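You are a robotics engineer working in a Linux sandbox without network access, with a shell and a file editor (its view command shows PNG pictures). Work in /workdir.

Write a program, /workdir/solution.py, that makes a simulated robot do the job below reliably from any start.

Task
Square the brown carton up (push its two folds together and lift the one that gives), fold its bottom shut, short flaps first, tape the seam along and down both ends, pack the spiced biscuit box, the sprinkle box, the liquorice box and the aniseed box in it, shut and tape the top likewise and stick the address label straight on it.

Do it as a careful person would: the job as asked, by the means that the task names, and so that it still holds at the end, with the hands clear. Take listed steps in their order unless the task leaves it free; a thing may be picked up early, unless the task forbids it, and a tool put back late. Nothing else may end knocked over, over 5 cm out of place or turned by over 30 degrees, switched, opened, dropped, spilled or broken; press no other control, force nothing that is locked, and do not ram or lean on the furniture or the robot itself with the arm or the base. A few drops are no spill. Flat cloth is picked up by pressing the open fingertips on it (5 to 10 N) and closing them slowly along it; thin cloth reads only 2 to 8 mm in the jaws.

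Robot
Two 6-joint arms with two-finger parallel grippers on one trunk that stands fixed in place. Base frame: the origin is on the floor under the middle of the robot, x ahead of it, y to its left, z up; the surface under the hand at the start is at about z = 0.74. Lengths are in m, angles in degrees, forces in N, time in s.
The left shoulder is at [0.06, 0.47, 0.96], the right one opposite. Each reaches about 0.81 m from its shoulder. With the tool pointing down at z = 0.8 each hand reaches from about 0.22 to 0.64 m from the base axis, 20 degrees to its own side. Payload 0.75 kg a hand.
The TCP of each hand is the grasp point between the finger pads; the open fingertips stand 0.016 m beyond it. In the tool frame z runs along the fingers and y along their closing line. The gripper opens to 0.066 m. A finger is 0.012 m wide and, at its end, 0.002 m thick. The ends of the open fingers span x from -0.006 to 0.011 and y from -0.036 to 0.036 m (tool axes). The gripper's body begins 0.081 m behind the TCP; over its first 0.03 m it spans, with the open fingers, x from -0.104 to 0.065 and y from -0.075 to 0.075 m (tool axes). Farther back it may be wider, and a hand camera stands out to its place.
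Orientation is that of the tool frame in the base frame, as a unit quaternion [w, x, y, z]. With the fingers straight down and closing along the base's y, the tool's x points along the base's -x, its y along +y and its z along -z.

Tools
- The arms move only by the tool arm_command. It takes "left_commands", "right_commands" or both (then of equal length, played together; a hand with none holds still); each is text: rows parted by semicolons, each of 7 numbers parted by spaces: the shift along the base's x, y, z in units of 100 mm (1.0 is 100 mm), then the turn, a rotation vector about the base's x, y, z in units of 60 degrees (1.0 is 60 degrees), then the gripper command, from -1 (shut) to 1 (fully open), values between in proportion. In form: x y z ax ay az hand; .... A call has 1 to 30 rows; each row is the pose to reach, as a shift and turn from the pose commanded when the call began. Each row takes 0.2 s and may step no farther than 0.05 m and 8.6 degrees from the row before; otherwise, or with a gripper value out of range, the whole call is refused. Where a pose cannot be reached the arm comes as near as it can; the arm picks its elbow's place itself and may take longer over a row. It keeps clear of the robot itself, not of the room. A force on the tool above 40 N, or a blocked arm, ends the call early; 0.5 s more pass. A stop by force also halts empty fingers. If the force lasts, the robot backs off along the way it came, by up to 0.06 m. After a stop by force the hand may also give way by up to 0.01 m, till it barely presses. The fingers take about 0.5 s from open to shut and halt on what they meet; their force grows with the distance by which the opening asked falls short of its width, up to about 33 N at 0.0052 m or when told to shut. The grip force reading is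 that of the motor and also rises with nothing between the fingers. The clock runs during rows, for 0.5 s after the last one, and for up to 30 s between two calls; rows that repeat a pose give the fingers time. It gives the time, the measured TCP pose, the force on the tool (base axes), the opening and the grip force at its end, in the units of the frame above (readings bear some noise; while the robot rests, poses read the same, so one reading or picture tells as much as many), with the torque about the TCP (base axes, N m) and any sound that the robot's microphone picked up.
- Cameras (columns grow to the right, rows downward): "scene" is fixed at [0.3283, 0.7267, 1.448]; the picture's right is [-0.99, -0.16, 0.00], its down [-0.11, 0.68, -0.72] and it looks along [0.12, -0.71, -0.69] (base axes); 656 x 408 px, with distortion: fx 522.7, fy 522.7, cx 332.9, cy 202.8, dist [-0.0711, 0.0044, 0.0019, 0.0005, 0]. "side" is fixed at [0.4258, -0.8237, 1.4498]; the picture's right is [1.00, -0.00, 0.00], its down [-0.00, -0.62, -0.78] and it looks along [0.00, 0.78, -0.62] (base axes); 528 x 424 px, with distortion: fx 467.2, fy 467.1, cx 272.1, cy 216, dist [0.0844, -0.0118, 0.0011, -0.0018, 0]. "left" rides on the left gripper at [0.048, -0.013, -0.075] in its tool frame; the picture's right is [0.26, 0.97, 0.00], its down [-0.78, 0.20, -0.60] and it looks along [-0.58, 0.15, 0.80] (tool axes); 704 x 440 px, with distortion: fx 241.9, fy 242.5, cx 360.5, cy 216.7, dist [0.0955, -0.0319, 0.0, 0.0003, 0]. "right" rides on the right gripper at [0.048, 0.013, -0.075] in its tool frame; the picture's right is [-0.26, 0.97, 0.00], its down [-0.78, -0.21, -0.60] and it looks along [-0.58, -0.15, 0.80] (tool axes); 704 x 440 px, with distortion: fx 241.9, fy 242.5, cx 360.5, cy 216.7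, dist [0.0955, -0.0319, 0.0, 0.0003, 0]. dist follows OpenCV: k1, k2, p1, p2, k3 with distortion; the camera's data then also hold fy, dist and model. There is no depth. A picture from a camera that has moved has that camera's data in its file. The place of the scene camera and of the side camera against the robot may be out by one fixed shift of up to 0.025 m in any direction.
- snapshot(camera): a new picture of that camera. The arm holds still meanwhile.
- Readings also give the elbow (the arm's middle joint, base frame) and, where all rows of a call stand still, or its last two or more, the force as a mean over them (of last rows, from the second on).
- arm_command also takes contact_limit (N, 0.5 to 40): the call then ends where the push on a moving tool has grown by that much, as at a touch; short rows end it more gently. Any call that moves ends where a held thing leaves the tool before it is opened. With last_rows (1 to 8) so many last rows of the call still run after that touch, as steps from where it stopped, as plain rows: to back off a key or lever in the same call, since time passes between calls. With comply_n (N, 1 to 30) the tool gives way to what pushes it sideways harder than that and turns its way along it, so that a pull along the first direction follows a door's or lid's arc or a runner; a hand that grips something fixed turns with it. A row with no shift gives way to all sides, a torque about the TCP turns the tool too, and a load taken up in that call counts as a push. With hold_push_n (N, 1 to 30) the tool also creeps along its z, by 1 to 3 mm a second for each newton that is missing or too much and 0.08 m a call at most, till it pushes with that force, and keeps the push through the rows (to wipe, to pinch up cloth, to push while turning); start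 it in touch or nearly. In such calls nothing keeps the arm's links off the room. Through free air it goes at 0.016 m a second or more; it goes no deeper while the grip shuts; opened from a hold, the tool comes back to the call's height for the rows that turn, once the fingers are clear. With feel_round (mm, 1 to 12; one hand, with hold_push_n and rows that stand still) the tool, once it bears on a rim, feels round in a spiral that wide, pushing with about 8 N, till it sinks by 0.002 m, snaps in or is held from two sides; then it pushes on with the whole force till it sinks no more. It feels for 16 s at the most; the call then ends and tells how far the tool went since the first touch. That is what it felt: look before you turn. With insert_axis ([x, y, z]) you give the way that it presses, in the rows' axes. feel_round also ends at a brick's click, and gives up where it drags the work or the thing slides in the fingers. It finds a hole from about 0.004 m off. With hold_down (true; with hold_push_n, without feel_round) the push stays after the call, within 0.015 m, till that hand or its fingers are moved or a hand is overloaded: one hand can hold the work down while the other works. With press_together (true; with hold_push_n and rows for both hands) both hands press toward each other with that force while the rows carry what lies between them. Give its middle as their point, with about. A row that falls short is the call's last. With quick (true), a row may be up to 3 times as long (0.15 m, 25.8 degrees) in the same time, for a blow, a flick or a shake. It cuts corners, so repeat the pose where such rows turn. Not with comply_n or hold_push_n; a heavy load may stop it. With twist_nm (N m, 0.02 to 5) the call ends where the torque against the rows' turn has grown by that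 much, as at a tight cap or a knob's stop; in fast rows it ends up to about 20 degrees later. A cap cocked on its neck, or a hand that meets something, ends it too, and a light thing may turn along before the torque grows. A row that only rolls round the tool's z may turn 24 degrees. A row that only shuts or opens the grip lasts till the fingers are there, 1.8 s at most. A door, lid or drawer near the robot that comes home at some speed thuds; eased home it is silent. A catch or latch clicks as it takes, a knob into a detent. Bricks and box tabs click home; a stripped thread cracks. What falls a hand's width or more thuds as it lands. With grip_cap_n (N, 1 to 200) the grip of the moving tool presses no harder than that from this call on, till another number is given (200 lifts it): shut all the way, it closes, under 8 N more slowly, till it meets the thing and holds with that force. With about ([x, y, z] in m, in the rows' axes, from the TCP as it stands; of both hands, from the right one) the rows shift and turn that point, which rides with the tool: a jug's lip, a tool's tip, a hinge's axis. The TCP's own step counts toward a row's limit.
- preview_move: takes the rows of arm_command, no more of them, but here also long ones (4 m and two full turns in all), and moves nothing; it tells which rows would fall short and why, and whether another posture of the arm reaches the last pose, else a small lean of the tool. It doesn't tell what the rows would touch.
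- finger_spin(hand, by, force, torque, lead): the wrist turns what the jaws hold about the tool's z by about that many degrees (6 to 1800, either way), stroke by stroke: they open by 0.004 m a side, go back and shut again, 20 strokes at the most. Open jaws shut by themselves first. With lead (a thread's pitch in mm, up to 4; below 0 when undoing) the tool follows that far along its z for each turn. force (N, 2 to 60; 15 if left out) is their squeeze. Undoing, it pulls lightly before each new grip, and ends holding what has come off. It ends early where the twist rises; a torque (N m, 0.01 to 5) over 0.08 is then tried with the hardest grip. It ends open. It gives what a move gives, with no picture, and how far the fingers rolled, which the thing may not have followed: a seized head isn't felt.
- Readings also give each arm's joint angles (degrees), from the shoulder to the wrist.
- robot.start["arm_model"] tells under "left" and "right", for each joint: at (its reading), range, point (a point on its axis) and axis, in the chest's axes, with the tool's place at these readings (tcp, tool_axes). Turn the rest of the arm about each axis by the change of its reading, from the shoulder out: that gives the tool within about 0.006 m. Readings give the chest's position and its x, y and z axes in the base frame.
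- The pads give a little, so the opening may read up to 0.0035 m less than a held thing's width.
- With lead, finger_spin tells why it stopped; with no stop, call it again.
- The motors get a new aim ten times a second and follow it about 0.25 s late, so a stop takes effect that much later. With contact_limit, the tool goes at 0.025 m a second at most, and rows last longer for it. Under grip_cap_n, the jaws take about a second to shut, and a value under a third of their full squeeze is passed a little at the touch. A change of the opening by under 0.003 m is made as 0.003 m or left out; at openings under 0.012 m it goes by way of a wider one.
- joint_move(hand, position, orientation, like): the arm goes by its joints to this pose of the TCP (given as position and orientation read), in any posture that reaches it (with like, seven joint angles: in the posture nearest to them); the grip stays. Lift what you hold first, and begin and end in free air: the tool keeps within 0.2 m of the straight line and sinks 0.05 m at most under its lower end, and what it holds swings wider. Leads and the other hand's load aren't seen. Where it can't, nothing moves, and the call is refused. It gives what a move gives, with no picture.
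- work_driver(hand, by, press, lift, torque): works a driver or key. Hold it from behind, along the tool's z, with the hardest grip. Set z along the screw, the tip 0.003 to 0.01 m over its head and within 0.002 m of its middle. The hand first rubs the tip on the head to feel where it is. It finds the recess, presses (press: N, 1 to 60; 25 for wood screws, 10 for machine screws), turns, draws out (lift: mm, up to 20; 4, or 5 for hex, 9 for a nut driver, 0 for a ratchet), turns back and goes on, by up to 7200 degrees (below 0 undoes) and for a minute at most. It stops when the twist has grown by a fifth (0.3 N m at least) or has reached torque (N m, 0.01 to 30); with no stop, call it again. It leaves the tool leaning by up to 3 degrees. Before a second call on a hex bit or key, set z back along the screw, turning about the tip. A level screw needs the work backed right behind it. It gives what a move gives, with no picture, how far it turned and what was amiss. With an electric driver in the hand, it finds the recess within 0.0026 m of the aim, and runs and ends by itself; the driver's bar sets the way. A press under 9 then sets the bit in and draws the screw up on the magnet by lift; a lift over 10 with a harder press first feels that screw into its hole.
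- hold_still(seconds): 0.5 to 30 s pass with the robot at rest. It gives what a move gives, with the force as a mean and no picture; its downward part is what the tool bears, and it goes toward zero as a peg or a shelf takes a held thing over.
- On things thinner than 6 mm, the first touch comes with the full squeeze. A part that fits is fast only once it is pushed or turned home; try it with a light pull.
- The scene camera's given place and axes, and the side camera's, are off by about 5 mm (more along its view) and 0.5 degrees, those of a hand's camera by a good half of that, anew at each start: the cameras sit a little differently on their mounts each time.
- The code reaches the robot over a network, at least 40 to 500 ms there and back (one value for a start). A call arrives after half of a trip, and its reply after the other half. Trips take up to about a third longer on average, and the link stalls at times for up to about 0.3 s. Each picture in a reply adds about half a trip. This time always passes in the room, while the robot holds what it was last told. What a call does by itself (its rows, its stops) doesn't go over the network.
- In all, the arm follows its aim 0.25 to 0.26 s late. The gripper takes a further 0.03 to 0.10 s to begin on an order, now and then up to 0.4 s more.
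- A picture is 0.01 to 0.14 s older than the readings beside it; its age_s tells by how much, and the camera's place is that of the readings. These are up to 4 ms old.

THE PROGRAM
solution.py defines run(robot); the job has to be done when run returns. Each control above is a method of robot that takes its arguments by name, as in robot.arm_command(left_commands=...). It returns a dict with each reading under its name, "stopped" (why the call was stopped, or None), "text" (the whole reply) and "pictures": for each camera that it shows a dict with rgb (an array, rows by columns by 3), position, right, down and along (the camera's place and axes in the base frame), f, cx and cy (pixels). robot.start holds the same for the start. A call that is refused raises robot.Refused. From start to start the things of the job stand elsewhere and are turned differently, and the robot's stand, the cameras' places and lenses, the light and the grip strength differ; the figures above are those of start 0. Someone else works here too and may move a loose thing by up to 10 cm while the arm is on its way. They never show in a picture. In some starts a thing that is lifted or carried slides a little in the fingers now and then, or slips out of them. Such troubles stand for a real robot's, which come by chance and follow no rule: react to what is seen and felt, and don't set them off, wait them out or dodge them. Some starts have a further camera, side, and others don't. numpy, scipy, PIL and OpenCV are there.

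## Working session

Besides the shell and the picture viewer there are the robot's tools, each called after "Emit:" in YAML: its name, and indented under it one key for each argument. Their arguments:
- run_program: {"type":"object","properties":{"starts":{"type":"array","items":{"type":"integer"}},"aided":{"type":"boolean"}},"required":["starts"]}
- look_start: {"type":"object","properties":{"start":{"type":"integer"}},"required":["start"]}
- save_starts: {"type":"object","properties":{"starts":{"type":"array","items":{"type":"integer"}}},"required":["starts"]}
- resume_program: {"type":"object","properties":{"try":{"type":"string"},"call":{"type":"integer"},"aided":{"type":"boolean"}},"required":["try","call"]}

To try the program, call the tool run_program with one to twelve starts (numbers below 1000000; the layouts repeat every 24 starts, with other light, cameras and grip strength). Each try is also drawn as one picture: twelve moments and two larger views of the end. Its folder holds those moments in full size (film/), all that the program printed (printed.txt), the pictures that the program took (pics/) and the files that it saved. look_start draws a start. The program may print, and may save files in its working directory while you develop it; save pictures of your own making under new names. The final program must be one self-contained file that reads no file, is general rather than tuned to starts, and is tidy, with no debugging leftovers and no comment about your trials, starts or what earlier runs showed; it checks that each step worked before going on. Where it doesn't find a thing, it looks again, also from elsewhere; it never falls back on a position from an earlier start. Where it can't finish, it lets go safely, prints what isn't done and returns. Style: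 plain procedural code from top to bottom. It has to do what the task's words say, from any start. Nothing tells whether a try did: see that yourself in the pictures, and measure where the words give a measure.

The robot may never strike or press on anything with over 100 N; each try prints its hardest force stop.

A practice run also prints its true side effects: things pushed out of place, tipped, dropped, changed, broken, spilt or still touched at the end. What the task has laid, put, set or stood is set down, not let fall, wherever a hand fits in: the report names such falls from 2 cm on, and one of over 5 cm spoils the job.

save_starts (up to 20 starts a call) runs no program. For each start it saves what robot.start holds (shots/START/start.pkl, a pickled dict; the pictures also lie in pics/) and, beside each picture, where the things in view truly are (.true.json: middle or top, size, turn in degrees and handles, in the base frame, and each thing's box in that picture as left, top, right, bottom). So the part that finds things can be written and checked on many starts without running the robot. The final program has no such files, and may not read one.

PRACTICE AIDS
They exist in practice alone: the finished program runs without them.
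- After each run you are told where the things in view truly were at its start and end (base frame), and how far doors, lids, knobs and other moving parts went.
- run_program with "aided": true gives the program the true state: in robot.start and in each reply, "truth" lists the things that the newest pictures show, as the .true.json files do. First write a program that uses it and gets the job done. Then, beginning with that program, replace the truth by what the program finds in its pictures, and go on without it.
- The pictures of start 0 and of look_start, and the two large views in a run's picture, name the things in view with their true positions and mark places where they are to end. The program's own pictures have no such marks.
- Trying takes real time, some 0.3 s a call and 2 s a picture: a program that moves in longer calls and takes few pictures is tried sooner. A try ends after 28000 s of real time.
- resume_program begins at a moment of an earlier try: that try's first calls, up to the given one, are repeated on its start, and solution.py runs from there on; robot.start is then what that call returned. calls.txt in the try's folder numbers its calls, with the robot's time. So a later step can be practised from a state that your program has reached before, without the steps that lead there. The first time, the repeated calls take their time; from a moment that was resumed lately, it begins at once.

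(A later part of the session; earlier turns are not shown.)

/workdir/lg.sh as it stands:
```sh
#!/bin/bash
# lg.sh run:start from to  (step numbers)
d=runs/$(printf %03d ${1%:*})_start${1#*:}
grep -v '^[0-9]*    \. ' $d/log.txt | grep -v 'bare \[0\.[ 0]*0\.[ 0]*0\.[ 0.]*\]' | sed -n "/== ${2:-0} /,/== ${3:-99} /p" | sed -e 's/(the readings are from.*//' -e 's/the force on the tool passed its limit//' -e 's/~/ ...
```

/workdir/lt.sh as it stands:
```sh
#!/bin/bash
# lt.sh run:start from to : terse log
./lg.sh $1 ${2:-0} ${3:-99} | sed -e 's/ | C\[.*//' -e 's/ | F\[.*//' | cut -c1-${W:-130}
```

Emit:
run_program:
  starts: [28,35,39,41,25,27,29,30,32,34]
  aided: true

```text
start 28: the program ran to its end; ended at 1175 s after 724 calls; force stops 0; side effects: none; picture: runs/124_start28/film.png
truly, at the start (base frame, m): brown carton middle [0.35, 0.015, 0.742], turned -66.0 degrees; spiced biscuit box middle [0.279, 0.335, 0.76], turned 45.0 degrees; brown carton inside top [0.309, -0.003, 0.828], turned -66.0 degrees; sprinkle box middle [0.412, 0.25, 0.76], turned 66.0 degrees; liquorice box middle [0.548, 0.125, 0.755], turned 92.0 degrees; aniseed box middle [0.567, 0.337, 0.756], turned -142.0 degrees; address label middle [0.588, -0.298, 0.815], turned -98.0 degrees; brown carton front bottom flap middle [0.264, -0.023, 0.742], turned to 0.0 degrees (shut 90.0, open 0.0); brown carton left bottom flap middle [0.254, 0.011, 0.749], turned to 0.0 degrees (shut 90.0, open 0.0); brown carton back bottom flap middle [0.332, -0.178, 0.752], turned to 0.0 degrees (shut 90.0, open 0.0); brown carton left wall middle [0.336, 0.047, 0.749], turned to 2.0 degrees (shut 90.0, open 0.0); brown carton left top flap middle [0.419, 0.083, 0.749], turned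 to 0.0 degrees (shut 90.0, open 0.0); brown carton back wall middle [0.418, -0.141, 0.752], turned to 178.0 degrees (shut 90.0, open 0.0); brown carton front top flap middle [0.436, 0.052, 0.742], turned to 0.0 degrees (shut 90.0, open 0.0); brown carton back top flap middle [0.504, -0.103, 0.752], turned to 0.0 degrees (shut 90.0, open 0.0); blue tape gun middle [0.366, -0.365, 0.769], turned -1.0 degrees
truly, at the end (base frame, m): brown carton middle [0.459, -0.024, 0.792], turned -67.0 degrees; address label middle [0.342, -0.074, 0.845], turned 24.0 degrees; brown carton right top flap middle [0.41, -0.132, 0.837], turned to 92.2 degrees (shut 90.0, open 0.0); blue tape gun middle [0.366, -0.364, 0.769], turned -2.0 degrees; brown carton right wall middle [0.428, -0.172, 0.792], turned to 89.0 degrees (shut 90.0, open 0.0); brown carton back top flap middle [0.34, -0.078, 0.843], turned to 90.2 degrees (shut 90.0, open 0.0); brown carton back wall middle [0.3, -0.095, 0.792], turned to 91.0 degrees (shut 90.0, open 0.0); brown carton front top flap middle [0.419, -0.041, 0.843], turned to 90.2 degrees (shut 90.0, open 0.0); brown carton left wall middle [0.331, 0.052, 0.792], turned to 89.0 degrees (shut 90.0, open 0.0); brown carton left top flap middle [0.349, 0.013, 0.839], turned to 89.9 degrees (shut 90.0, open 0.0); label feeder middle [0.614, -0.301, 0.777], turned -98.0 degrees
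truly, parts that move: brown carton front bottom flap turns from 90 (shut) to 0 (open) degrees: 0 at the start, -3 to 90.3 on the way, 90 at the end; brown carton left bottom flap turns from 90 (shut) to 0 (open) degrees: 0 at the start, 0 to 96.6 on the way, 89.7 at the end; brown carton back bottom flap turns from 90 (shut) to 0 (open) degrees: 0 at the start, -12.6 to 90.3 on the way, 90 at the end; brown carton left wall turns from 90 (shut) to 0 (open) degrees: 2 at the start, 2 to 135 on the way, 89 at the end; brown carton left top flap turns from 90 (shut) to 0 (open) degrees: 0 at the start, 0 to 96.8 on the way, 89.9 at the end; brown carton back wall turns from 90 (shut) to 0 (open) degrees: 178 at the start, 45 to 178 on the way, 91 at the end; brown carton front top flap turns from 90 (shut) to 0 (open) degrees: 0 at the start, -4.9 to 90.3 on the way, 90.2 at the end; brown carton back top flap turns from 90 (shut) to 0 (open) degrees: 0 at the start, -9.1 to 90.3 on the way, 90.2 at the end
all done

start 35: the program ran to its end; ended at 1204 s after 740 calls; force stops 0; side effects: none; picture: runs/124_start35/film.png
truly, at the start (base frame, m): brown carton middle [0.362, 0.106, 0.742], turned -81.0 degrees; spiced biscuit box middle [0.388, 0.316, 0.76], turned 8.0 degrees; brown carton inside top [0.318, 0.099, 0.828], turned -81.0 degrees; sprinkle box middle [0.542, 0.435, 0.76], turned -15.0 degrees; liquorice box middle [0.653, 0.115, 0.755], turned -112.0 degrees; aniseed box middle [0.574, 0.249, 0.756], turned 3.0 degrees; address label middle [0.676, -0.27, 0.815], turned -86.0 degrees; brown carton left wall middle [0.356, 0.14, 0.749], turned to 2.0 degrees (shut 90.0, open 0.0); brown carton left top flap middle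 [0.445, 0.155, 0.749], turned to 0.0 degrees (shut 90.0, open 0.0); brown carton left bottom flap middle [0.267, 0.126, 0.749], turned to 0.0 degrees (shut 90.0, open 0.0); brown carton front top flap middle [0.454, 0.121, 0.742], turned to 0.0 degrees (shut 90.0, open 0.0); brown carton back bottom flap middle [0.296, -0.077, 0.752], turned to 0.0 degrees (shut 90.0, open 0.0); brown carton front bottom flap middle [0.269, 0.091, 0.742], turned to 0.0 degrees (shut 90.0, open 0.0); brown carton back wall middle [0.389, -0.062, 0.752], turned to 178.0 degrees (shut 90.0, open 0.0); brown carton right bottom flap middle [0.306, -0.111, 0.745], turned to -0.0 degrees (shut 90.0, open 0.0); brown carton right wall middle [0.395, -0.097, 0.745], turned to 2.0 degrees (shut 90.0, open 0.0)
truly, at the end (base frame, m): brown carton middle [0.473, 0.023, 0.792], turned -66.0 degrees; address label middle [0.355, -0.031, 0.845], turned 25.0 degrees; blue tape gun middle [0.447, -0.293, 0.769], turned -9.0 degrees; brown carton right top flap middle [0.426, -0.086, 0.837], turned to 92.3 degrees (shut 90.0, open 0.0); brown carton left top flap middle [0.362, 0.058, 0.839], turned to 89.9 degrees (shut 90.0, open 0.0); brown carton right wall middle [0.444, -0.125, 0.792], turned to 89.0 degrees (shut 90.0, open 0.0); brown carton left wall middle [0.344, 0.097, 0.792], turned to 89.0 degrees (shut 90.0, open 0.0); brown carton back top flap middle [0.355, -0.033, 0.843], turned to 90.2 degrees (shut 90.0, open 0.0); brown carton back wall middle [0.315, -0.051, 0.792], turned to 91.0 degrees (shut 90.0, open 0.0); brown carton front top flap middle [0.433, 0.005, 0.843], turned to 90.2 degrees (shut 90.0, open 0.0)
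truly, parts that move: brown carton left wall turns from 90 (shut) to 0 (open) degrees: 2 at the start, 2 to 135 on the way, 89 at the end; brown carton left top flap turns from 90 (shut) to 0 (open) degrees: 0 at the start, 0 to 99.1 on the way, 89.9 at the end; brown carton left bottom flap turns from 90 (shut) to 0 (open) degrees: 0 at the start, 0 to 102.1 on the way, 89.8 at the end; brown carton front top flap turns from 90 (shut) to 0 (open) degrees: 0 at the start, -3.2 to 90.3 on the way, 90.2 at the end; brown carton back bottom flap turns from 90 (shut) to 0 (open) degrees: 0 at the start, -14.1 to 90.3 on the way, 90 at the end; brown carton front bottom flap turns from 90 (shut) to 0 (open) degrees: 0 at the start, -3.1 to 90.3 on the way, 90 at the end; brown carton back wall turns from 90 (shut) to 0 (open) degrees: 178 at the start, 45 to 178 on the way, 91 at the end; brown carton right bottom flap turns from 90 (shut) to 0 (open) degrees: -0 at the start, -0 to 143.5 on the way, 89.7 at the end
all done

start 39: the program ran to its end; ended at 1110 s after 763 calls; force stops 1, the hardest at 45 N; side effects: none; picture: runs/124_start39/film.png
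truly, at the start (base frame, m): brown carton middle [0.405, 0.013, 0.742], turned -77.0 degrees; spiced biscuit box middle [0.343, 0.317, 0.76], turned 86.0 degrees; brown carton inside top [0.362, 0.002, 0.828], turned -77.0 degrees; sprinkle box middle [0.541, 0.359, 0.76], turned -97.0 degrees; liquorice box middle [0.639, -0.077, 0.755], turned 131.0 degrees; aniseed box middle [0.596, 0.095, 0.756], turned -77.0 degrees; address label middle [0.713, -0.361, 0.815], turned -97.0 degrees; brown carton back bottom flap middle [0.352, -0.174, 0.752], turned to 0.0 degrees (shut 90.0, open 0.0); brown carton back wall middle [0.444, -0.153, 0.752], turned to 178.0 degrees (shut 90.0, open 0.0); brown carton front bottom flap middle [0.314, -0.009, 0.742], turned to 0.0 degrees (shut 90.0, open 0.0); brown carton left bottom flap middle [0.309, 0.026, 0.749], turned to 0.0 degrees (shut 90.0, open 0.0); brown carton left wall middle [0.397, 0.047, 0.749], turned to 2.0 degrees (shut 90.0, open 0.0); brown carton left top flap middle [0.485, 0.067, 0.749], turned to 0.0 degrees (shut 90.0, open 0.0); brown carton back top flap middle [0.535, -0.132, 0.752], turned to 0.0 degrees (shut 90.0, open 0.0); brown carton front top flap middle [0.496, 0.034, 0.742], turned to 0.0 degrees (shut 90.0, open 0.0); blue tape gun middle [0.396, -0.373, 0.769], turned -10.0 degrees
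truly, at the end (base frame, m): brown carton middle [0.444, 0.029, 0.792], turned -95.0 degrees; spiced biscuit box middle [0.405, 0.066, 0.767], turned 83.0 degrees; sprinkle box middle [0.318, 0.073, 0.767], turned -96.0 degrees; liquorice box middle [0.405, 0.061, 0.802], turned -96.0 degrees; aniseed box middle [0.318, 0.044, 0.801], turned -97.0 degrees; address label middle [0.713, -0.361, 0.815], turned -97.0 degrees; brown carton left top flap middle [0.368, 0.155, 0.882], turned to 1.5 degrees (shut 90.0, open 0.0); brown carton left wall middle [0.368, 0.156, 0.792], turned to 88.4 degrees (shut 90.0, open 0.0); brown carton right top flap middle [0.348, -0.061, 0.874], turned to 37.3 degrees (shut 90.0, open 0.0); blue tape gun middle [0.398, -0.373, 0.769], turned -14.0 degrees; brown carton back top flap middle [0.272, 0.04, 0.886], turned to 1.4 degrees (shut 90.0, open 0.0); brown carton right wall middle [0.346, -0.087, 0.792], turned to 88.4 degrees (shut 90.0, open 0.0); brown carton front top flap middle [0.445, 0.029, 0.886], turned to -0.8 degrees (shut 90.0, open 0.0); brown carton back wall middle [0.271, 0.04, 0.792], turned to 91.6 degrees (shut 90.0, open 0.0); brown carton right bottom flap middle [0.349, -0.044, 0.745], turned to 89.7 degrees (shut 90.0, open 0.0); brown carton back bottom flap middle [0.314, 0.036, 0.742], turned to 90.0 degrees (shut 90.0, open 0.0)
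truly, parts that move: brown carton back bottom flap turns from 90 (shut) to 0 (open) degrees: 0 at the start, -14.1 to 90.3 on the way, 90 at the end; brown carton back wall turns from 90 (shut) to 0 (open) degrees: 178 at the start, 45 to 178 on the way, 91.6 at the end; brown carton front bottom flap turns from 90 (shut) to 0 (open) degrees: 0 at the start, -3.6 to 90.3 on the way, 90 at the end; brown carton left bottom flap turns from 90 (shut) to 0 (open) degrees: 0 at the start, 0 to 99.3 on the way, 89.7 at the end; brown carton left wall turns from 90 (shut) to 0 (open) degrees: 2 at the start, 2 to 135 on the way, 88.4 at the end; brown carton left top flap turns from 90 (shut) to 0 (open) degrees: 0 at the start, -0.1 to 2.2 on the way, 1.5 at the end; brown carton back top flap turns from 90 (shut) to 0 (open) degrees: 0 at the start, -2.2 to 7 on the way, 1.4 at the end; brown carton front top flap turns from 90 (shut) to 0 (open) degrees: 0 at the start, -0.9 to 2.3 on the way, -0.8 at the end
NOT DONE fold the top shut

start 41: the program ran to its end; ended at 1254 s after 778 calls; force stops 0; side effects: none; picture: runs/124_start41/film.png
truly, at the start (base frame, m): brown carton middle [0.462, -0.078, 0.742], turned -89.0 degrees; spiced biscuit box middle [0.634, 0.261, 0.76], turned 125.0 degrees; brown carton inside top [0.418, -0.078, 0.828], turned -89.0 degrees; sprinkle box middle [0.31, 0.336, 0.76], turned -88.0 degrees; liquorice box middle [0.403, 0.325, 0.755], turned 63.0 degrees; aniseed box middle [0.653, 0.092, 0.756], turned -172.0 degrees; address label middle [0.665, -0.37, 0.815], turned -90.0 degrees; brown carton left bottom flap middle [0.372, -0.043, 0.749], turned to 0.0 degrees (shut 90.0, open 0.0);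 brown carton front bottom flap middle [0.369, -0.079, 0.742], turned to 0.0 degrees (shut 90.0, open 0.0); brown carton left wall middle [0.462, -0.042, 0.749], turned to 2.0 degrees (shut 90.0, open 0.0); brown carton back bottom flap middle [0.371, -0.249, 0.752], turned to 0.0 degrees (shut 90.0, open 0.0); brown carton back wall middle [0.464, -0.247, 0.752], turned to 178.0 degrees (shut 90.0, open 0.0); brown carton right bottom flap middle [0.375, -0.284, 0.745], turned to -0.0 degrees (shut 90.0, open 0.0); brown carton left top flap middle [0.552, -0.041, 0.749], turned to 0.0 degrees (shut 90.0, open 0.0); brown carton right wall middle [0.465, -0.283, 0.745], turned to 2.0 degrees (shut 90.0, open 0.0); brown carton front top flap middle [0.556, -0.076, 0.742], turned to 0.0 degrees (shut 90.0, open 0.0)
truly, at the end (base frame, m): brown carton middle [0.475, -0.026, 0.792], turned -68.0 degrees; address label middle [0.351, -0.078, 0.845], turned 23.0 degrees; brown carton right top flap middle [0.424, -0.133, 0.837], turned to 93.0 degrees (shut 90.0, open 0.0); brown carton right wall middle [0.441, -0.173, 0.792], turned to 89.0 degrees (shut 90.0, open 0.0); brown carton back top flap middle [0.355, -0.077, 0.843], turned to 90.2 degrees (shut 90.0, open 0.0); brown carton back wall middle [0.315, -0.094, 0.792], turned to 91.0 degrees (shut 90.0, open 0.0); brown carton front top flap middle [0.435, -0.042, 0.843], turned to 90.2 degrees (shut 90.0, open 0.0); blue tape gun middle [0.466, -0.442, 0.769], turned -8.0 degrees; brown carton left wall middle [0.349, 0.053, 0.792], turned to 89.0 degrees (shut 90.0, open 0.0); brown carton left top flap middle [0.366, 0.013, 0.839], turned to 89.9 degrees (shut 90.0, open 0.0); label feeder middle [0.691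, -0.37, 0.777], turned -90.0 degrees
truly, parts that move: brown carton left bottom flap turns from 90 (shut) to 0 (open) degrees: 0 at the start, 0 to 101.1 on the way, 89.7 at the end; brown carton front bottom flap turns from 90 (shut) to 0 (open) degrees: 0 at the start, -3.3 to 90.3 on the way, 90 at the end; brown carton left wall turns from 90 (shut) to 0 (open) degrees: 2 at the start, 2 to 135 on the way, 89 at the end; brown carton back bottom flap turns from 90 (shut) to 0 (open) degrees: 0 at the start, -12.5 to 90.3 on the way, 90 at the end; brown carton back wall turns from 90 (shut) to 0 (open) degrees: 178 at the start, 45 to 178 on the way, 91 at the end; brown carton right bottom flap turns from 90 (shut) to 0 (open) degrees: -0 at the start, -0 to 143.4 on the way, 89.7 at the end; brown carton left top flap turns from 90 (shut) to 0 (open) degrees: 0 at the start, 0 to 102.7 on the way, 89.9 at the end; brown carton right wall turns from 90 (shut) to 0 (open) degrees: 2 at the start, 2 to 135 on the way, 89 at the end
all done

start 25: the program ran to its end; ended at 777 s after 481 calls; force stops 0; side effects: none; picture: runs/124_start25/film.png
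truly, at the start (base frame, m): brown carton middle [0.443, -0.025, 0.742], turned -90.0 degrees; spiced biscuit box middle [0.308, 0.314, 0.76], turned -50.0 degrees; brown carton inside top [0.398, -0.026, 0.828], turned -90.0 degrees; sprinkle box middle [0.504, 0.273, 0.76], turned -170.0 degrees; liquorice box middle [0.554, 0.166, 0.755], turned -30.0 degrees; aniseed box middle [0.28, 0.123, 0.756], turned 32.0 degrees; address label middle [0.705, -0.366, 0.815], turned -78.0 degrees; brown carton back bottom flap middle [0.35, -0.196, 0.752], turned to 0.0 degrees (shut 90.0, open 0.0); brown carton back wall middle [0.444, -0.195, 0.752], turned to 178.0 degrees (shut 90.0, open 0.0); brown carton front bottom flap middle [0.349, -0.026, 0.742], turned to 0.0 degrees (shut 90.0, open 0.0); brown carton left bottom flap middle [0.353, 0.009, 0.749], turned to 0.0 degrees (shut 90.0, open 0.0); brown carton left wall middle [0.442, 0.01, 0.749], turned to 2.0 degrees (shut 90.0, open 0.0); brown carton left top flap middle [0.532, 0.01, 0.749], turned to 0.0 degrees (shut 90.0, open 0.0); brown carton back top flap middle [0.538, -0.195, 0.752], turned to 0.0 degrees (shut 90.0, open 0.0); blue tape gun middle [0.412, -0.384, 0.769], turned 1.0 degrees; brown carton front top flap middle [0.537, -0.025, 0.742], turned to 0.0 degrees (shut 90.0, open 0.0)
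truly, at the end (base frame, m): brown carton middle [0.33, -0.164, 0.876], turned -43.0 degrees; spiced biscuit box middle [0.308, 0.314, 0.76], turned -50.0 degrees; sprinkle box middle [0.504, 0.273, 0.76], turned -170.0 degrees; liquorice box middle [0.419, 0.359, 0.755], turned 13.0 degrees; aniseed box middle [0.521, 0.405, 0.756], turned -68.0 degrees; address label middle [0.705, -0.366, 0.815], turned -78.0 degrees; brown carton front bottom flap middle [0.351, -0.141, 0.957], turned to 45.4 degrees (shut 90.0, open 0.0); brown carton right bottom flap middle [0.448, -0.154, 0.925], turned to 88.3 degrees (shut 90.0, open 0.0); brown carton right wall middle [0.48, -0.184, 0.876], turned to 88.6 degrees (shut 90.0, open 0.0); brown carton back bottom flap middle [0.429, -0.062, 0.956], turned to 47.7 degrees (shut 90.0, open 0.0); brown carton left bottom flap middle [0.332, -0.048, 0.925], turned to 88.2 degrees (shut 90.0, open 0.0); brown carton front top flap middle [0.33, -0.163, 0.783], turned to 0.7 degrees (shut 90.0, open 0.0); blue tape gun middle [0.412, -0.384, 0.769], turned 1.0 degrees; brown carton right top flap middle [0.479, -0.184, 0.787], turned to 0.0 degrees (shut 90.0, open 0.0); brown carton left wall middle [0.301, -0.018, 0.876], turned to 88.6 degrees (shut 90.0, open 0.0); brown carton back wall middle [0.45, -0.039, 0.876], turned to 91.4 degrees (shut 90.0, open 0.0)
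truly, parts that move: brown carton back bottom flap turns from 90 (shut) to 0 (open) degrees: 0 at the start, -13 to 82.5 on the way, 47.7 at the end; brown carton back wall turns from 90 (shut) to 0 (open) degrees: 178 at the start, 45 to 178 on the way, 91.4 at the end; brown carton front bottom flap turns from 90 (shut) to 0 (open) degrees: 0 at the start, -2.9 to 90.1 on the way, 45.4 at the end; brown carton left bottom flap turns from 90 (shut) to 0 (open) degrees: 0 at the start, 0 to 98 on the way, 88.2 at the end; brown carton left wall turns from 90 (shut) to 0 (open) degrees: 2 at the start, 2 to 135 on the way, 88.6 at the end; brown carton left top flap turns from 90 (shut) to 0 (open) degrees: 0 at the start, 0 to 0 on the way, -0 at the end; brown carton back top flap turns from 90 (shut) to 0 (open) degrees: 0 at the start, -1.7 to 3.2 on the way, 0.4 at the end; brown carton front top flap turns from 90 (shut) to 0 (open) degrees: 0 at the start, 0 to 1.1 on the way, 0.7 at the end
NOT DONE tape the bottom

start 27: the program ran to its end; ended at 1198 s after 749 calls; force stops 0; side effects: none; picture: runs/124_start27/film.png
truly, at the start (base frame, m): brown carton middle [0.4, -0.06, 0.742], turned -88.0 degrees; spiced biscuit box middle [0.321, 0.332, 0.76], turned 136.0 degrees; brown carton inside top [0.355, -0.062, 0.828], turned -88.0 degrees; sprinkle box middle [0.588, 0.234, 0.76], turned -176.0 degrees; liquorice box middle [0.504, 0.333, 0.755], turned 80.0 degrees; aniseed box middle [0.418, 0.187, 0.756], turned 37.0 degrees; address label middle [0.663, -0.327, 0.815], turned -79.0 degrees; brown carton front bottom flap middle [0.306, -0.064, 0.742], turned to 0.0 degrees (shut 90.0, open 0.0); brown carton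 left bottom flap middle [0.308, -0.029, 0.749], turned to 0.0 degrees (shut 90.0, open 0.0); brown carton left wall middle [0.398, -0.025, 0.749], turned to 2.0 degrees (shut 90.0, open 0.0); brown carton back bottom flap middle [0.312, -0.234, 0.752], turned to 0.0 degrees (shut 90.0, open 0.0); brown carton back wall middle [0.406, -0.23, 0.752], turned to 178.0 degrees (shut 90.0, open 0.0); brown carton left top flap middle [0.488, -0.022, 0.749], turned to 0.0 degrees (shut 90.0, open 0.0); brown carton front top flap middle [0.493, -0.057, 0.742], turned to 0.0 degrees (shut 90.0, open 0.0); brown carton back top flap middle [0.5, -0.226, 0.752], turned to 0.0 degrees (shut 90.0, open 0.0); blue tape gun middle [0.414, -0.456, 0.769], turned 4.0 degrees
truly, at the end (base frame, m): brown carton middle [0.463, 0.042, 0.792], turned -89.0 degrees; address label middle [0.663, -0.327, 0.815], turned -79.0 degrees; brown carton left top flap middle [0.376, 0.118, 0.841], turned to 88.1 degrees (shut 90.0, open 0.0); brown carton left wall middle [0.375, 0.161, 0.792], turned to 89.1 degrees (shut 90.0, open 0.0); brown carton back top flap middle [0.321, 0.038, 0.872], turned to 48.1 degrees (shut 90.0, open 0.0); blue tape gun middle [0.41, -0.448, 0.769], turned 16.0 degrees; brown carton front top flap middle [0.429, 0.041, 0.869], turned to 52.6 degrees (shut 90.0, open 0.0); brown carton right wall middle [0.377, -0.082, 0.792], turned to 89.1 degrees (shut 90.0, open 0.0); brown carton right top flap middle [0.376, -0.039, 0.837], turned to 92.6 degrees (shut 90.0, open 0.0); brown carton back wall middle [0.289, 0.037, 0.792], turned to 90.9 degrees (shut 90.0, open 0.0); brown carton right bottom flap middle [0.376, -0.039, 0.745], turned to 89.7 degrees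 (shut 90.0, open 0.0); label feeder middle [0.689, -0.322, 0.777], turned -79.0 degrees
truly, parts that move: brown carton front bottom flap turns from 90 (shut) to 0 (open) degrees: 0 at the start, -3.5 to 90.3 on the way, 90.1 at the end; brown carton left bottom flap turns from 90 (shut) to 0 (open) degrees: 0 at the start, 0 to 103.9 on the way, 89.7 at the end; brown carton left wall turns from 90 (shut) to 0 (open) degrees: 2 at the start, 2 to 135 on the way, 89.1 at the end; brown carton back bottom flap turns from 90 (shut) to 0 (open) degrees: 0 at the start, -14 to 90.3 on the way, 90.1 at the end; brown carton back wall turns from 90 (shut) to 0 (open) degrees: 178 at the start, 45 to 178 on the way, 90.9 at the end; brown carton left top flap turns from 90 (shut) to 0 (open) degrees: 0 at the start, 0 to 101.2 on the way, 88.1 at the end; brown carton front top flap turns from 90 (shut) to 0 (open) degrees: 0 at the start, -3.3 to 90.3 on the way, 52.6 at the end; brown carton back top flap turns from 90 (shut) to 0 (open) degrees: 0 at the start, -9.5 to 88.4 on the way, 48.1 at the end
NOT DONE fold the top shut

start 29: the program ran to its end; ended at 1274 s after 811 calls; force stops 1, the hardest at 48 N; side effects: none; picture: runs/124_start29/film.png
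truly, at the start (base frame, m): brown carton middle [0.377, -0.022, 0.742], turned -82.0 degrees; spiced biscuit box middle [0.276, 0.294, 0.76], turned -112.0 degrees; brown carton inside top [0.332, -0.028, 0.828], turned -82.0 degrees; sprinkle box middle [0.422, 0.207, 0.76], turned 96.0 degrees; liquorice box middle [0.418, 0.416, 0.755], turned 61.0 degrees; aniseed box middle [0.536, 0.168, 0.756], turned 174.0 degrees; address label middle [0.596, -0.334, 0.815], turned -103.0 degrees; brown carton back wall middle [0.401, -0.19, 0.752], turned to 178.0 degrees (shut 90.0, open 0.0); brown carton back bottom flap middle [0.308, -0.203, 0.752], turned to 0.0 degrees (shut 90.0, open 0.0); brown carton front bottom flap middle [0.284, -0.035, 0.742], turned to 0.0 degrees (shut 90.0, open 0.0); brown carton left wall middle [0.372, 0.013, 0.749], turned to 2.0 degrees (shut 90.0, open 0.0); brown carton left bottom flap middle [0.283, 0.0, 0.749], turned to 0.0 degrees (shut 90.0, open 0.0); brown carton right wall middle [0.406, -0.225, 0.745], turned to 2.0 degrees (shut 90.0, open 0.0); brown carton right bottom flap middle [0.317, -0.237, 0.745], turned to -0.0 degrees (shut 90.0, open 0.0); brown carton back top flap middle [0.494, -0.177, 0.752], turned to 0.0 degrees (shut 90.0, open 0.0); brown carton front top flap middle [0.469, -0.008, 0.742], turned to 0.0 degrees (shut 90.0, open 0.0)
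truly, at the end (base frame, m): brown carton middle [0.465, -0.026, 0.792], turned -67.0 degrees; address label middle [0.343, -0.077, 0.845], turned 23.0 degrees; brown carton right top flap middle [0.415, -0.133, 0.837], turned to 92.6 degrees (shut 90.0, open 0.0); brown carton right wall middle [0.432, -0.173, 0.792], turned to 89.0 degrees (shut 90.0, open 0.0); blue tape gun middle [0.375, -0.41, 0.769], turned -3.0 degrees; brown carton back top flap middle [0.346, -0.079, 0.843], turned to 90.2 degrees (shut 90.0, open 0.0); brown carton back wall middle [0.306, -0.095, 0.792], turned to 91.0 degrees (shut 90.0, open 0.0); brown carton front top flap middle [0.425, -0.042, 0.843], turned to 90.2 degrees (shut 90.0, open 0.0); brown carton left wall middle [0.338, 0.052, 0.792], turned to 89.0 degrees (shut 90.0, open 0.0); brown carton left top flap middle [0.355, 0.012, 0.839], turned to 89.9 degrees (shut 90.0, open 0.0); label feeder middle [0.621, -0.34, 0.777], turned -103.0 degrees
truly, parts that move: brown carton back wall turns from 90 (shut) to 0 (open) degrees: 178 at the start, 45 to 178 on the way, 91 at the end; brown carton back bottom flap turns from 90 (shut) to 0 (open) degrees: 0 at the start, -15.1 to 90.3 on the way, 90 at the end; brown carton front bottom flap turns from 90 (shut) to 0 (open) degrees: 0 at the start, -3.2 to 90.3 on the way, 90 at the end; brown carton left wall turns from 90 (shut) to 0 (open) degrees: 2 at the start, 2 to 135 on the way, 89 at the end; brown carton left bottom flap turns from 90 (shut) to 0 (open) degrees: 0 at the start, 0 to 96.2 on the way, 89.7 at the end; brown carton right wall turns from 90 (shut) to 0 (open) degrees: 2 at the start, 2 to 135 on the way, 89 at the end; brown carton right bottom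 flap turns from 90 (shut) to 0 (open) degrees: -0 at the start, -0 to 143.9 on the way, 89.7 at the end; brown carton back top flap turns from 90 (shut) to 0 (open) degrees: 0 at the start, -9 to 90.3 on the way, 90.2 at the end
all done

start 30: the program ran to its end; ended at 1180 s after 740 calls; force stops 0; side effects: none; picture: runs/124_start30/film.png
truly, at the start (base frame, m): brown carton middle [0.322, 0.048, 0.742], turned -98.0 degrees; spiced biscuit box middle [0.506, 0.245, 0.76], turned -179.0 degrees; brown carton inside top [0.278, 0.055, 0.828], turned -98.0 degrees; sprinkle box middle [0.309, 0.271, 0.76], turned 72.0 degrees; liquorice box middle [0.542, 0.146, 0.755], turned 156.0 degrees; aniseed box middle [0.576, 0.389, 0.756], turned -8.0 degrees; address label middle [0.606, -0.348, 0.815], turned -110.0 degrees; brown carton back wall middle [0.297, -0.12, 0.752], turned to 178.0 degrees (shut 90.0, open 0.0); brown carton back bottom flap middle [0.204, -0.106, 0.752], turned to 0.0 degrees (shut 90.0, open 0.0); brown carton back top flap middle [0.39, -0.134, 0.752], turned to 0.0 degrees (shut 90.0, open 0.0); brown carton left wall middle [0.327, 0.083, 0.749], turned to 2.0 degrees (shut 90.0, open 0.0); brown carton front bottom flap middle [0.229, 0.062, 0.742], turned to 0.0 degrees (shut 90.0, open 0.0); brown carton left bottom flap middle [0.238, 0.096, 0.749], turned to 0.0 degrees (shut 90.0, open 0.0); brown carton front top flap middle [0.415, 0.034, 0.742], turned to 0.0 degrees (shut 90.0, open 0.0); brown carton left top flap middle [0.416, 0.07, 0.749], turned to 0.0 degrees (shut 90.0, open 0.0)
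truly, at the end (base frame, m): brown carton middle [0.458, -0.024, 0.792], turned -65.0 degrees; address label middle [0.341, -0.081, 0.845], turned 25.0 degrees; brown carton right top flap middle [0.412, -0.133, 0.837], turned to 92.2 degrees (shut 90.0, open 0.0); brown carton right wall middle [0.43, -0.172, 0.792], turned to 89.0 degrees (shut 90.0, open 0.0); brown carton back top flap middle [0.341, -0.08, 0.843], turned to 90.2 degrees (shut 90.0, open 0.0); blue tape gun middle [0.376, -0.419, 0.769], turned -1.0 degrees; brown carton back wall middle [0.301, -0.098, 0.792], turned to 91.0 degrees (shut 90.0, open 0.0); brown carton front top flap middle [0.419, -0.041, 0.843], turned to 90.2 degrees (shut 90.0, open 0.0); brown carton left wall middle [0.329, 0.05, 0.792], turned to 89.0 degrees (shut 90.0, open 0.0); brown carton left top flap middle [0.348, 0.011, 0.839], turned to 89.9 degrees (shut 90.0, open 0.0); label feeder middle [0.631, -0.357, 0.777], turned -110.0 degrees
truly, parts that move: brown carton back wall turns from 90 (shut) to 0 (open) degrees: 178 at the start, 45 to 178 on the way, 91 at the end; brown carton back bottom flap turns from 90 (shut) to 0 (open) degrees: 0 at the start, -12.6 to 90.3 on the way, 90 at the end; brown carton back top flap turns from 90 (shut) to 0 (open) degrees: 0 at the start, -8.5 to 90.3 on the way, 90.2 at the end; brown carton left wall turns from 90 (shut) to 0 (open) degrees: 2 at the start, 2 to 135 on the way, 89 at the end; brown carton front bottom flap turns from 90 (shut) to 0 (open) degrees: 0 at the start, -3.4 to 90.3 on the way, 90 at the end; brown carton left bottom flap turns from 90 (shut) to 0 (open) degrees: 0 at the start, 0 to 98.2 on the way, 89.7 at the end; brown carton front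 top flap turns from 90 (shut) to 0 (open) degrees: 0 at the start, -3.3 to 90.3 on the way, 90.2 at the end; brown carton left top flap turns from 90 (shut) to 0 (open) degrees: 0 at the start, 0 to 102.3 on the way, 89.9 at the end
all done

start 32: the program ran to its end; ended at 1274 s after 711 calls; force stops 0; side effects: none; picture: runs/124_start32/film.png
truly, at the start (base frame, m): brown carton middle [0.391, -0.021, 0.742], turned -101.0 degrees; spiced biscuit box middle [0.254, 0.337, 0.76], turned 173.0 degrees; brown carton inside top [0.348, -0.013, 0.828], turned -101.0 degrees; sprinkle box middle [0.4, 0.193, 0.76], turned 94.0 degrees; liquorice box middle [0.532, 0.165, 0.755], turned 99.0 degrees; aniseed box middle [0.564, 0.299, 0.756], turned 118.0 degrees; address label middle [0.581, -0.33, 0.815], turned -74.0 degrees; blue tape gun middle [0.358, -0.486, 0.769], turned -3.0 degrees; label feeder middle [0.606, -0.323, 0.777], turned -74.0 degrees; brown carton right top flap middle [0.44, -0.24, 0.745], turned to -0.0 degrees (shut 90.0, open 0.0); brown carton right wall middle [0.352, -0.223, 0.745], turned to 2.0 degrees (shut 90.0, open 0.0); brown carton back top flap middle [0.451, -0.206, 0.752], turned to 0.0 degrees (shut 90.0, open 0.0); brown carton back wall middle [0.359, -0.188, 0.752], turned to 178.0 degrees (shut 90.0, open 0.0); brown carton left bottom flap middle [0.31, 0.031, 0.749], turned to 0.0 degrees (shut 90.0, open 0.0); brown carton left wall middle [0.398, 0.013, 0.749], turned to 2.0 degrees (shut 90.0, open 0.0); brown carton left top flap middle [0.486, -0.004, 0.749], turned to 0.0 degrees (shut 90.0, open 0.0)
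truly, at the end (base frame, m): brown carton middle [0.464, -0.021, 0.792], turned -66.0 degrees; address label middle [0.351, -0.075, 0.845], turned 24.0 degrees; brown carton right top flap middle [0.418, -0.13, 0.839], turned to 89.9 degrees (shut 90.0, open 0.0); brown carton right wall middle [0.436, -0.169, 0.792], turned to 88.9 degrees (shut 90.0, open 0.0); brown carton back top flap middle [0.347, -0.078, 0.843], turned to 90.2 degrees (shut 90.0, open 0.0); brown carton back wall middle [0.307, -0.095, 0.792], turned to 91.1 degrees (shut 90.0, open 0.0); blue tape gun middle [0.356, -0.484, 0.769], turned -4.0 degrees; brown carton front top flap middle [0.425, -0.039, 0.843], turned to 90.2 degrees (shut 90.0, open 0.0); brown carton left wall middle [0.335, 0.053, 0.792], turned to 88.9 degrees (shut 90.0, open 0.0); brown carton left top flap middle [0.354, 0.014, 0.839], turned to 89.9 degrees (shut 90.0, open 0.0); label feeder middle [0.606, -0.323, 0.777], turned -74.0 degrees
truly, parts that move: brown carton right top flap turns from 90 (shut) to 0 (open) degrees: -0 at the start, -0 to 167 on the way, 89.9 at the end; brown carton right wall turns from 90 (shut) to 0 (open) degrees: 2 at the start, 2 to 135 on the way, 88.9 at the end; brown carton back top flap turns from 90 (shut) to 0 (open) degrees: 0 at the start, -9.2 to 90.3 on the way, 90.2 at the end; brown carton back wall turns from 90 (shut) to 0 (open) degrees: 178 at the start, 45 to 178 on the way, 91.1 at the end; brown carton left bottom flap turns from 90 (shut) to 0 (open) degrees: 0 at the start, -0.3 to 101 on the way, 89.7 at the end; brown carton left wall turns from 90 (shut) to 0 (open) degrees: 2 at the start, 2 to 135 on the way, 88.9 at the end; brown carton left top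 flap turns from 90 (shut) to 0 (open) degrees: 0 at the start, 0 to 98.8 on the way, 89.9 at the end; brown carton back bottom flap turns from 90 (shut) to 0 (open) degrees: 0 at the start, -14.8 to 90.3 on the way, 90 at the end
all done

start 34: the program ran to its end; ended at 1259 s after 787 calls; force stops 1, the hardest at 40 N; side effects: none; picture: runs/124_start34/film.png
truly, at the start (base frame, m): brown carton middle [0.4, 0.085, 0.742], turned -90.0 degrees; spiced biscuit box middle [0.282, 0.305, 0.76], turned -70.0 degrees; brown carton inside top [0.355, 0.085, 0.828], turned -90.0 degrees; sprinkle box middle [0.386, 0.375, 0.76], turned -77.0 degrees; liquorice box middle [0.621, 0.199, 0.755], turned -86.0 degrees; aniseed box middle [0.569, 0.295, 0.756], turned 80.0 degrees; address label middle [0.615, -0.27, 0.815], turned -90.0 degrees; brown carton back bottom flap middle [0.306, -0.085, 0.752], turned to 0.0 degrees (shut 90.0, open 0.0); brown carton back wall middle [0.4, -0.085, 0.752], turned to 178.0 degrees (shut 90.0, open 0.0); brown carton front bottom flap middle [0.306, 0.085, 0.742], turned to 0.0 degrees (shut 90.0, open 0.0); brown carton left bottom flap middle [0.31, 0.12, 0.749], turned to 0.0 degrees (shut 90.0, open 0.0); brown carton left wall middle [0.4, 0.12, 0.749], turned to 2.0 degrees (shut 90.0, open 0.0); brown carton back top flap middle [0.494, -0.085, 0.752], turned to 0.0 degrees (shut 90.0, open 0.0); brown carton front top flap middle [0.494, 0.085, 0.742], turned to 0.0 degrees (shut 90.0, open 0.0); brown carton left top flap middle [0.49, 0.12, 0.749], turned to 0.0 degrees (shut 90.0, open 0.0); blue tape gun middle [0.409, -0.343, 0.769], turned -10.0 degrees
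truly, at the end (base frame, m): brown carton middle [0.458, -0.022, 0.792], turned -66.0 degrees; address label middle [0.34, -0.076, 0.845], turned 24.0 degrees; brown carton right top flap middle [0.411, -0.131, 0.839], turned to 90.0 degrees (shut 90.0, open 0.0); brown carton right wall middle [0.429, -0.17, 0.792], turned to 89.0 degrees (shut 90.0, open 0.0); blue tape gun middle [0.424, -0.355, 0.769], turned -11.0 degrees; brown carton back top flap middle [0.34, -0.078, 0.843], turned to 90.2 degrees (shut 90.0, open 0.0); brown carton back wall middle [0.301, -0.095, 0.792], turned to 91.0 degrees (shut 90.0, open 0.0); brown carton front top flap middle [0.419, -0.04, 0.843], turned to 90.2 degrees (shut 90.0, open 0.0); brown carton left wall middle [0.33, 0.053, 0.792], turned to 89.0 degrees (shut 90.0, open 0.0); brown carton left top flap middle [0.348, 0.013, 0.839], turned to 89.9 degrees (shut 90.0, open 0.0); label feeder middle [0.641, -0.27, 0.777], turned -90.0 degrees
truly, parts that move: brown carton back bottom flap turns from 90 (shut) to 0 (open) degrees: 0 at the start, -13.3 to 90.3 on the way, 90 at the end; brown carton back wall turns from 90 (shut) to 0 (open) degrees: 178 at the start, 45 to 178 on the way, 91 at the end; brown carton front bottom flap turns from 90 (shut) to 0 (open) degrees: 0 at the start, -3.1 to 90.2 on the way, 90 at the end; brown carton left bottom flap turns from 90 (shut) to 0 (open) degrees: 0 at the start, -0.1 to 99.3 on the way, 89.7 at the end; brown carton left wall turns from 90 (shut) to 0 (open) degrees: 2 at the start, 2 to 135 on the way, 89 at the end; brown carton back top flap turns from 90 (shut) to 0 (open) degrees: 0 at the start, -9.2 to 90.3 on the way, 90.2 at the end; brown carton front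 top flap turns from 90 (shut) to 0 (open) degrees: 0 at the start, -3.2 to 90.3 on the way, 90.2 at the end; brown carton left top flap turns from 90 (shut) to 0 (open) degrees: 0 at the start, -0.2 to 99.9 on the way, 89.9 at the end
all done
```

```bash
cd /workdir && wc -l src/*.py && W=200 ./lt.sh 124:25 8 | tail -40
```

```text
    37 src/cam.py
    58 src/dbg.py
    46 src/devrun.py
    39 src/e1.py
    31 src/e2.py
    19 src/e3.py
     8 src/e4.py
   235 src/find.py
   111 src/flap.py
    39 src/job.py
   134 src/kin.py
    84 src/label.py
   329 src/mot.py
   315 src/pack.py
   224 src/see.py
   113 src/sq.py
    36 src/stand.py
    65 src/start.py
   249 src/tape.py
    83 src/turn.py
   112 src/watch.py
    46 src/x0.py
    28 src/xlib.py
  2441 total
277 Trouble: the tape gun is not where it was
288 watch q0.84 tall [386 -100] y47 a-1 [46 48 73 85] ERR -2 0 y-0.5
293 search tape gun 0.71
298 gun 0.57 4
298 Trouble: the tape gun is not where it was
309 watch q0.85 tall [386 -100] y47 a-1 [46 48 73 84] ERR -1 -0 y-0.4
314 search tape gun 0.56
319 search tape gun 0.56
324 search tape gun 0.58
329 search tape gun 0.67
329 Trouble: the tape gun is not to be seen
340 watch q0.83 tall [386 -100] y47 a-1 [47 48 73 83] ERR -1 0 y-0.4
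345 search tape gun 0.76
350 gun 0.48 3
350 Trouble: the tape gun is not where it was
361 watch q0.82 tall [386 -100] y47 a-1 [46 48 73 83] ERR -2 1 y-0.4
366 search tape gun 0.80
371 gun 0.40 4
371 Trouble: the tape gun is not where it was
382 watch q0.83 tall [386 -100] y47 a-1 [46 49 73 82] ERR -2 0 y-0.5
387 search tape gun 0.61
392 search tape gun 0.51
397 search tape gun 0.49
402 search tape gun 0.51
402 Trouble: the tape gun is not to be seen
413 watch q0.85 tall [386 -100] y47 a-1 [46 48 73 81] ERR -2 -0 y-0.4
418 search tape gun 0.77
423 gun 0.57 3
423 Trouble: the tape gun is not where it was
434 watch q0.81 tall [386 -100] y47 a-1 [46 49 73 35] ERR -2 0 y-0.5
439 search tape gun 0.61
444 search tape gun 0.44
449 search tape gun 0.47
454 search tape gun 0.49
454 Trouble: the tape gun is not to be seen
465 watch q0.82 tall [386 -101] y47 a-1 [47 48 73 65] ERR -1 -0 y-0.2
470 search tape gun 0.74
475 gun 0.49 3
475 Trouble: the tape gun is not where it was
475 NOT DONE tape the bottom
```

```bash
cd /workdir && cat src/job.py && cat lt.sh
```

```text
JOB = [('find the things', survey),
       *[('make room round the ' + name, make_room, name) for name in BOXES],
       ('square the carton up', square_up),
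       ('stand the carton on end', stand_on_end),
       ('fold the bottom shut', fold_flaps),
       ('tape the bottom', tape_seam, 'tape bottom'),
       ('turn the carton over', turn_over),
       *[('pack the ' + name, pack, name) for name in BOXES],
       ('fold the top shut', fold_flaps),
       ('tape the top', tape_seam, 'tape top'),
       ('put the tape gun back', put_gun_home),
       ('stick the label on', stick_label)]


def persist(step, *args):
    """Calls a step, which looks and then acts, until it reports its work done. After trouble the hands withdraw first."""
    troubled = False
    for _ in range(12):
        try:
            if troubled:
                withdraw()
            troubled = False
            if step(*args):
                return True
        except (RuntimeError, S['robot'].Refused) as trouble:
            print('Trouble:', trouble)
            troubled = True
    return False


def run(robot):
    begin(robot)
    for k, (_, *step) in enumerate(JOB):
        if not persist(*step):
            print('Not done:', '; '.join(what for what, *_ in JOB[k:]))
            break
    persist(withdraw)
#!/bin/bash
# lt.sh run:start from to : terse log
./lg.sh $1 ${2:-0} ${3:-99} | sed -e 's/ | C\[.*//' -e 's/ | F\[.*//' | cut -c1-${W:-130}
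```

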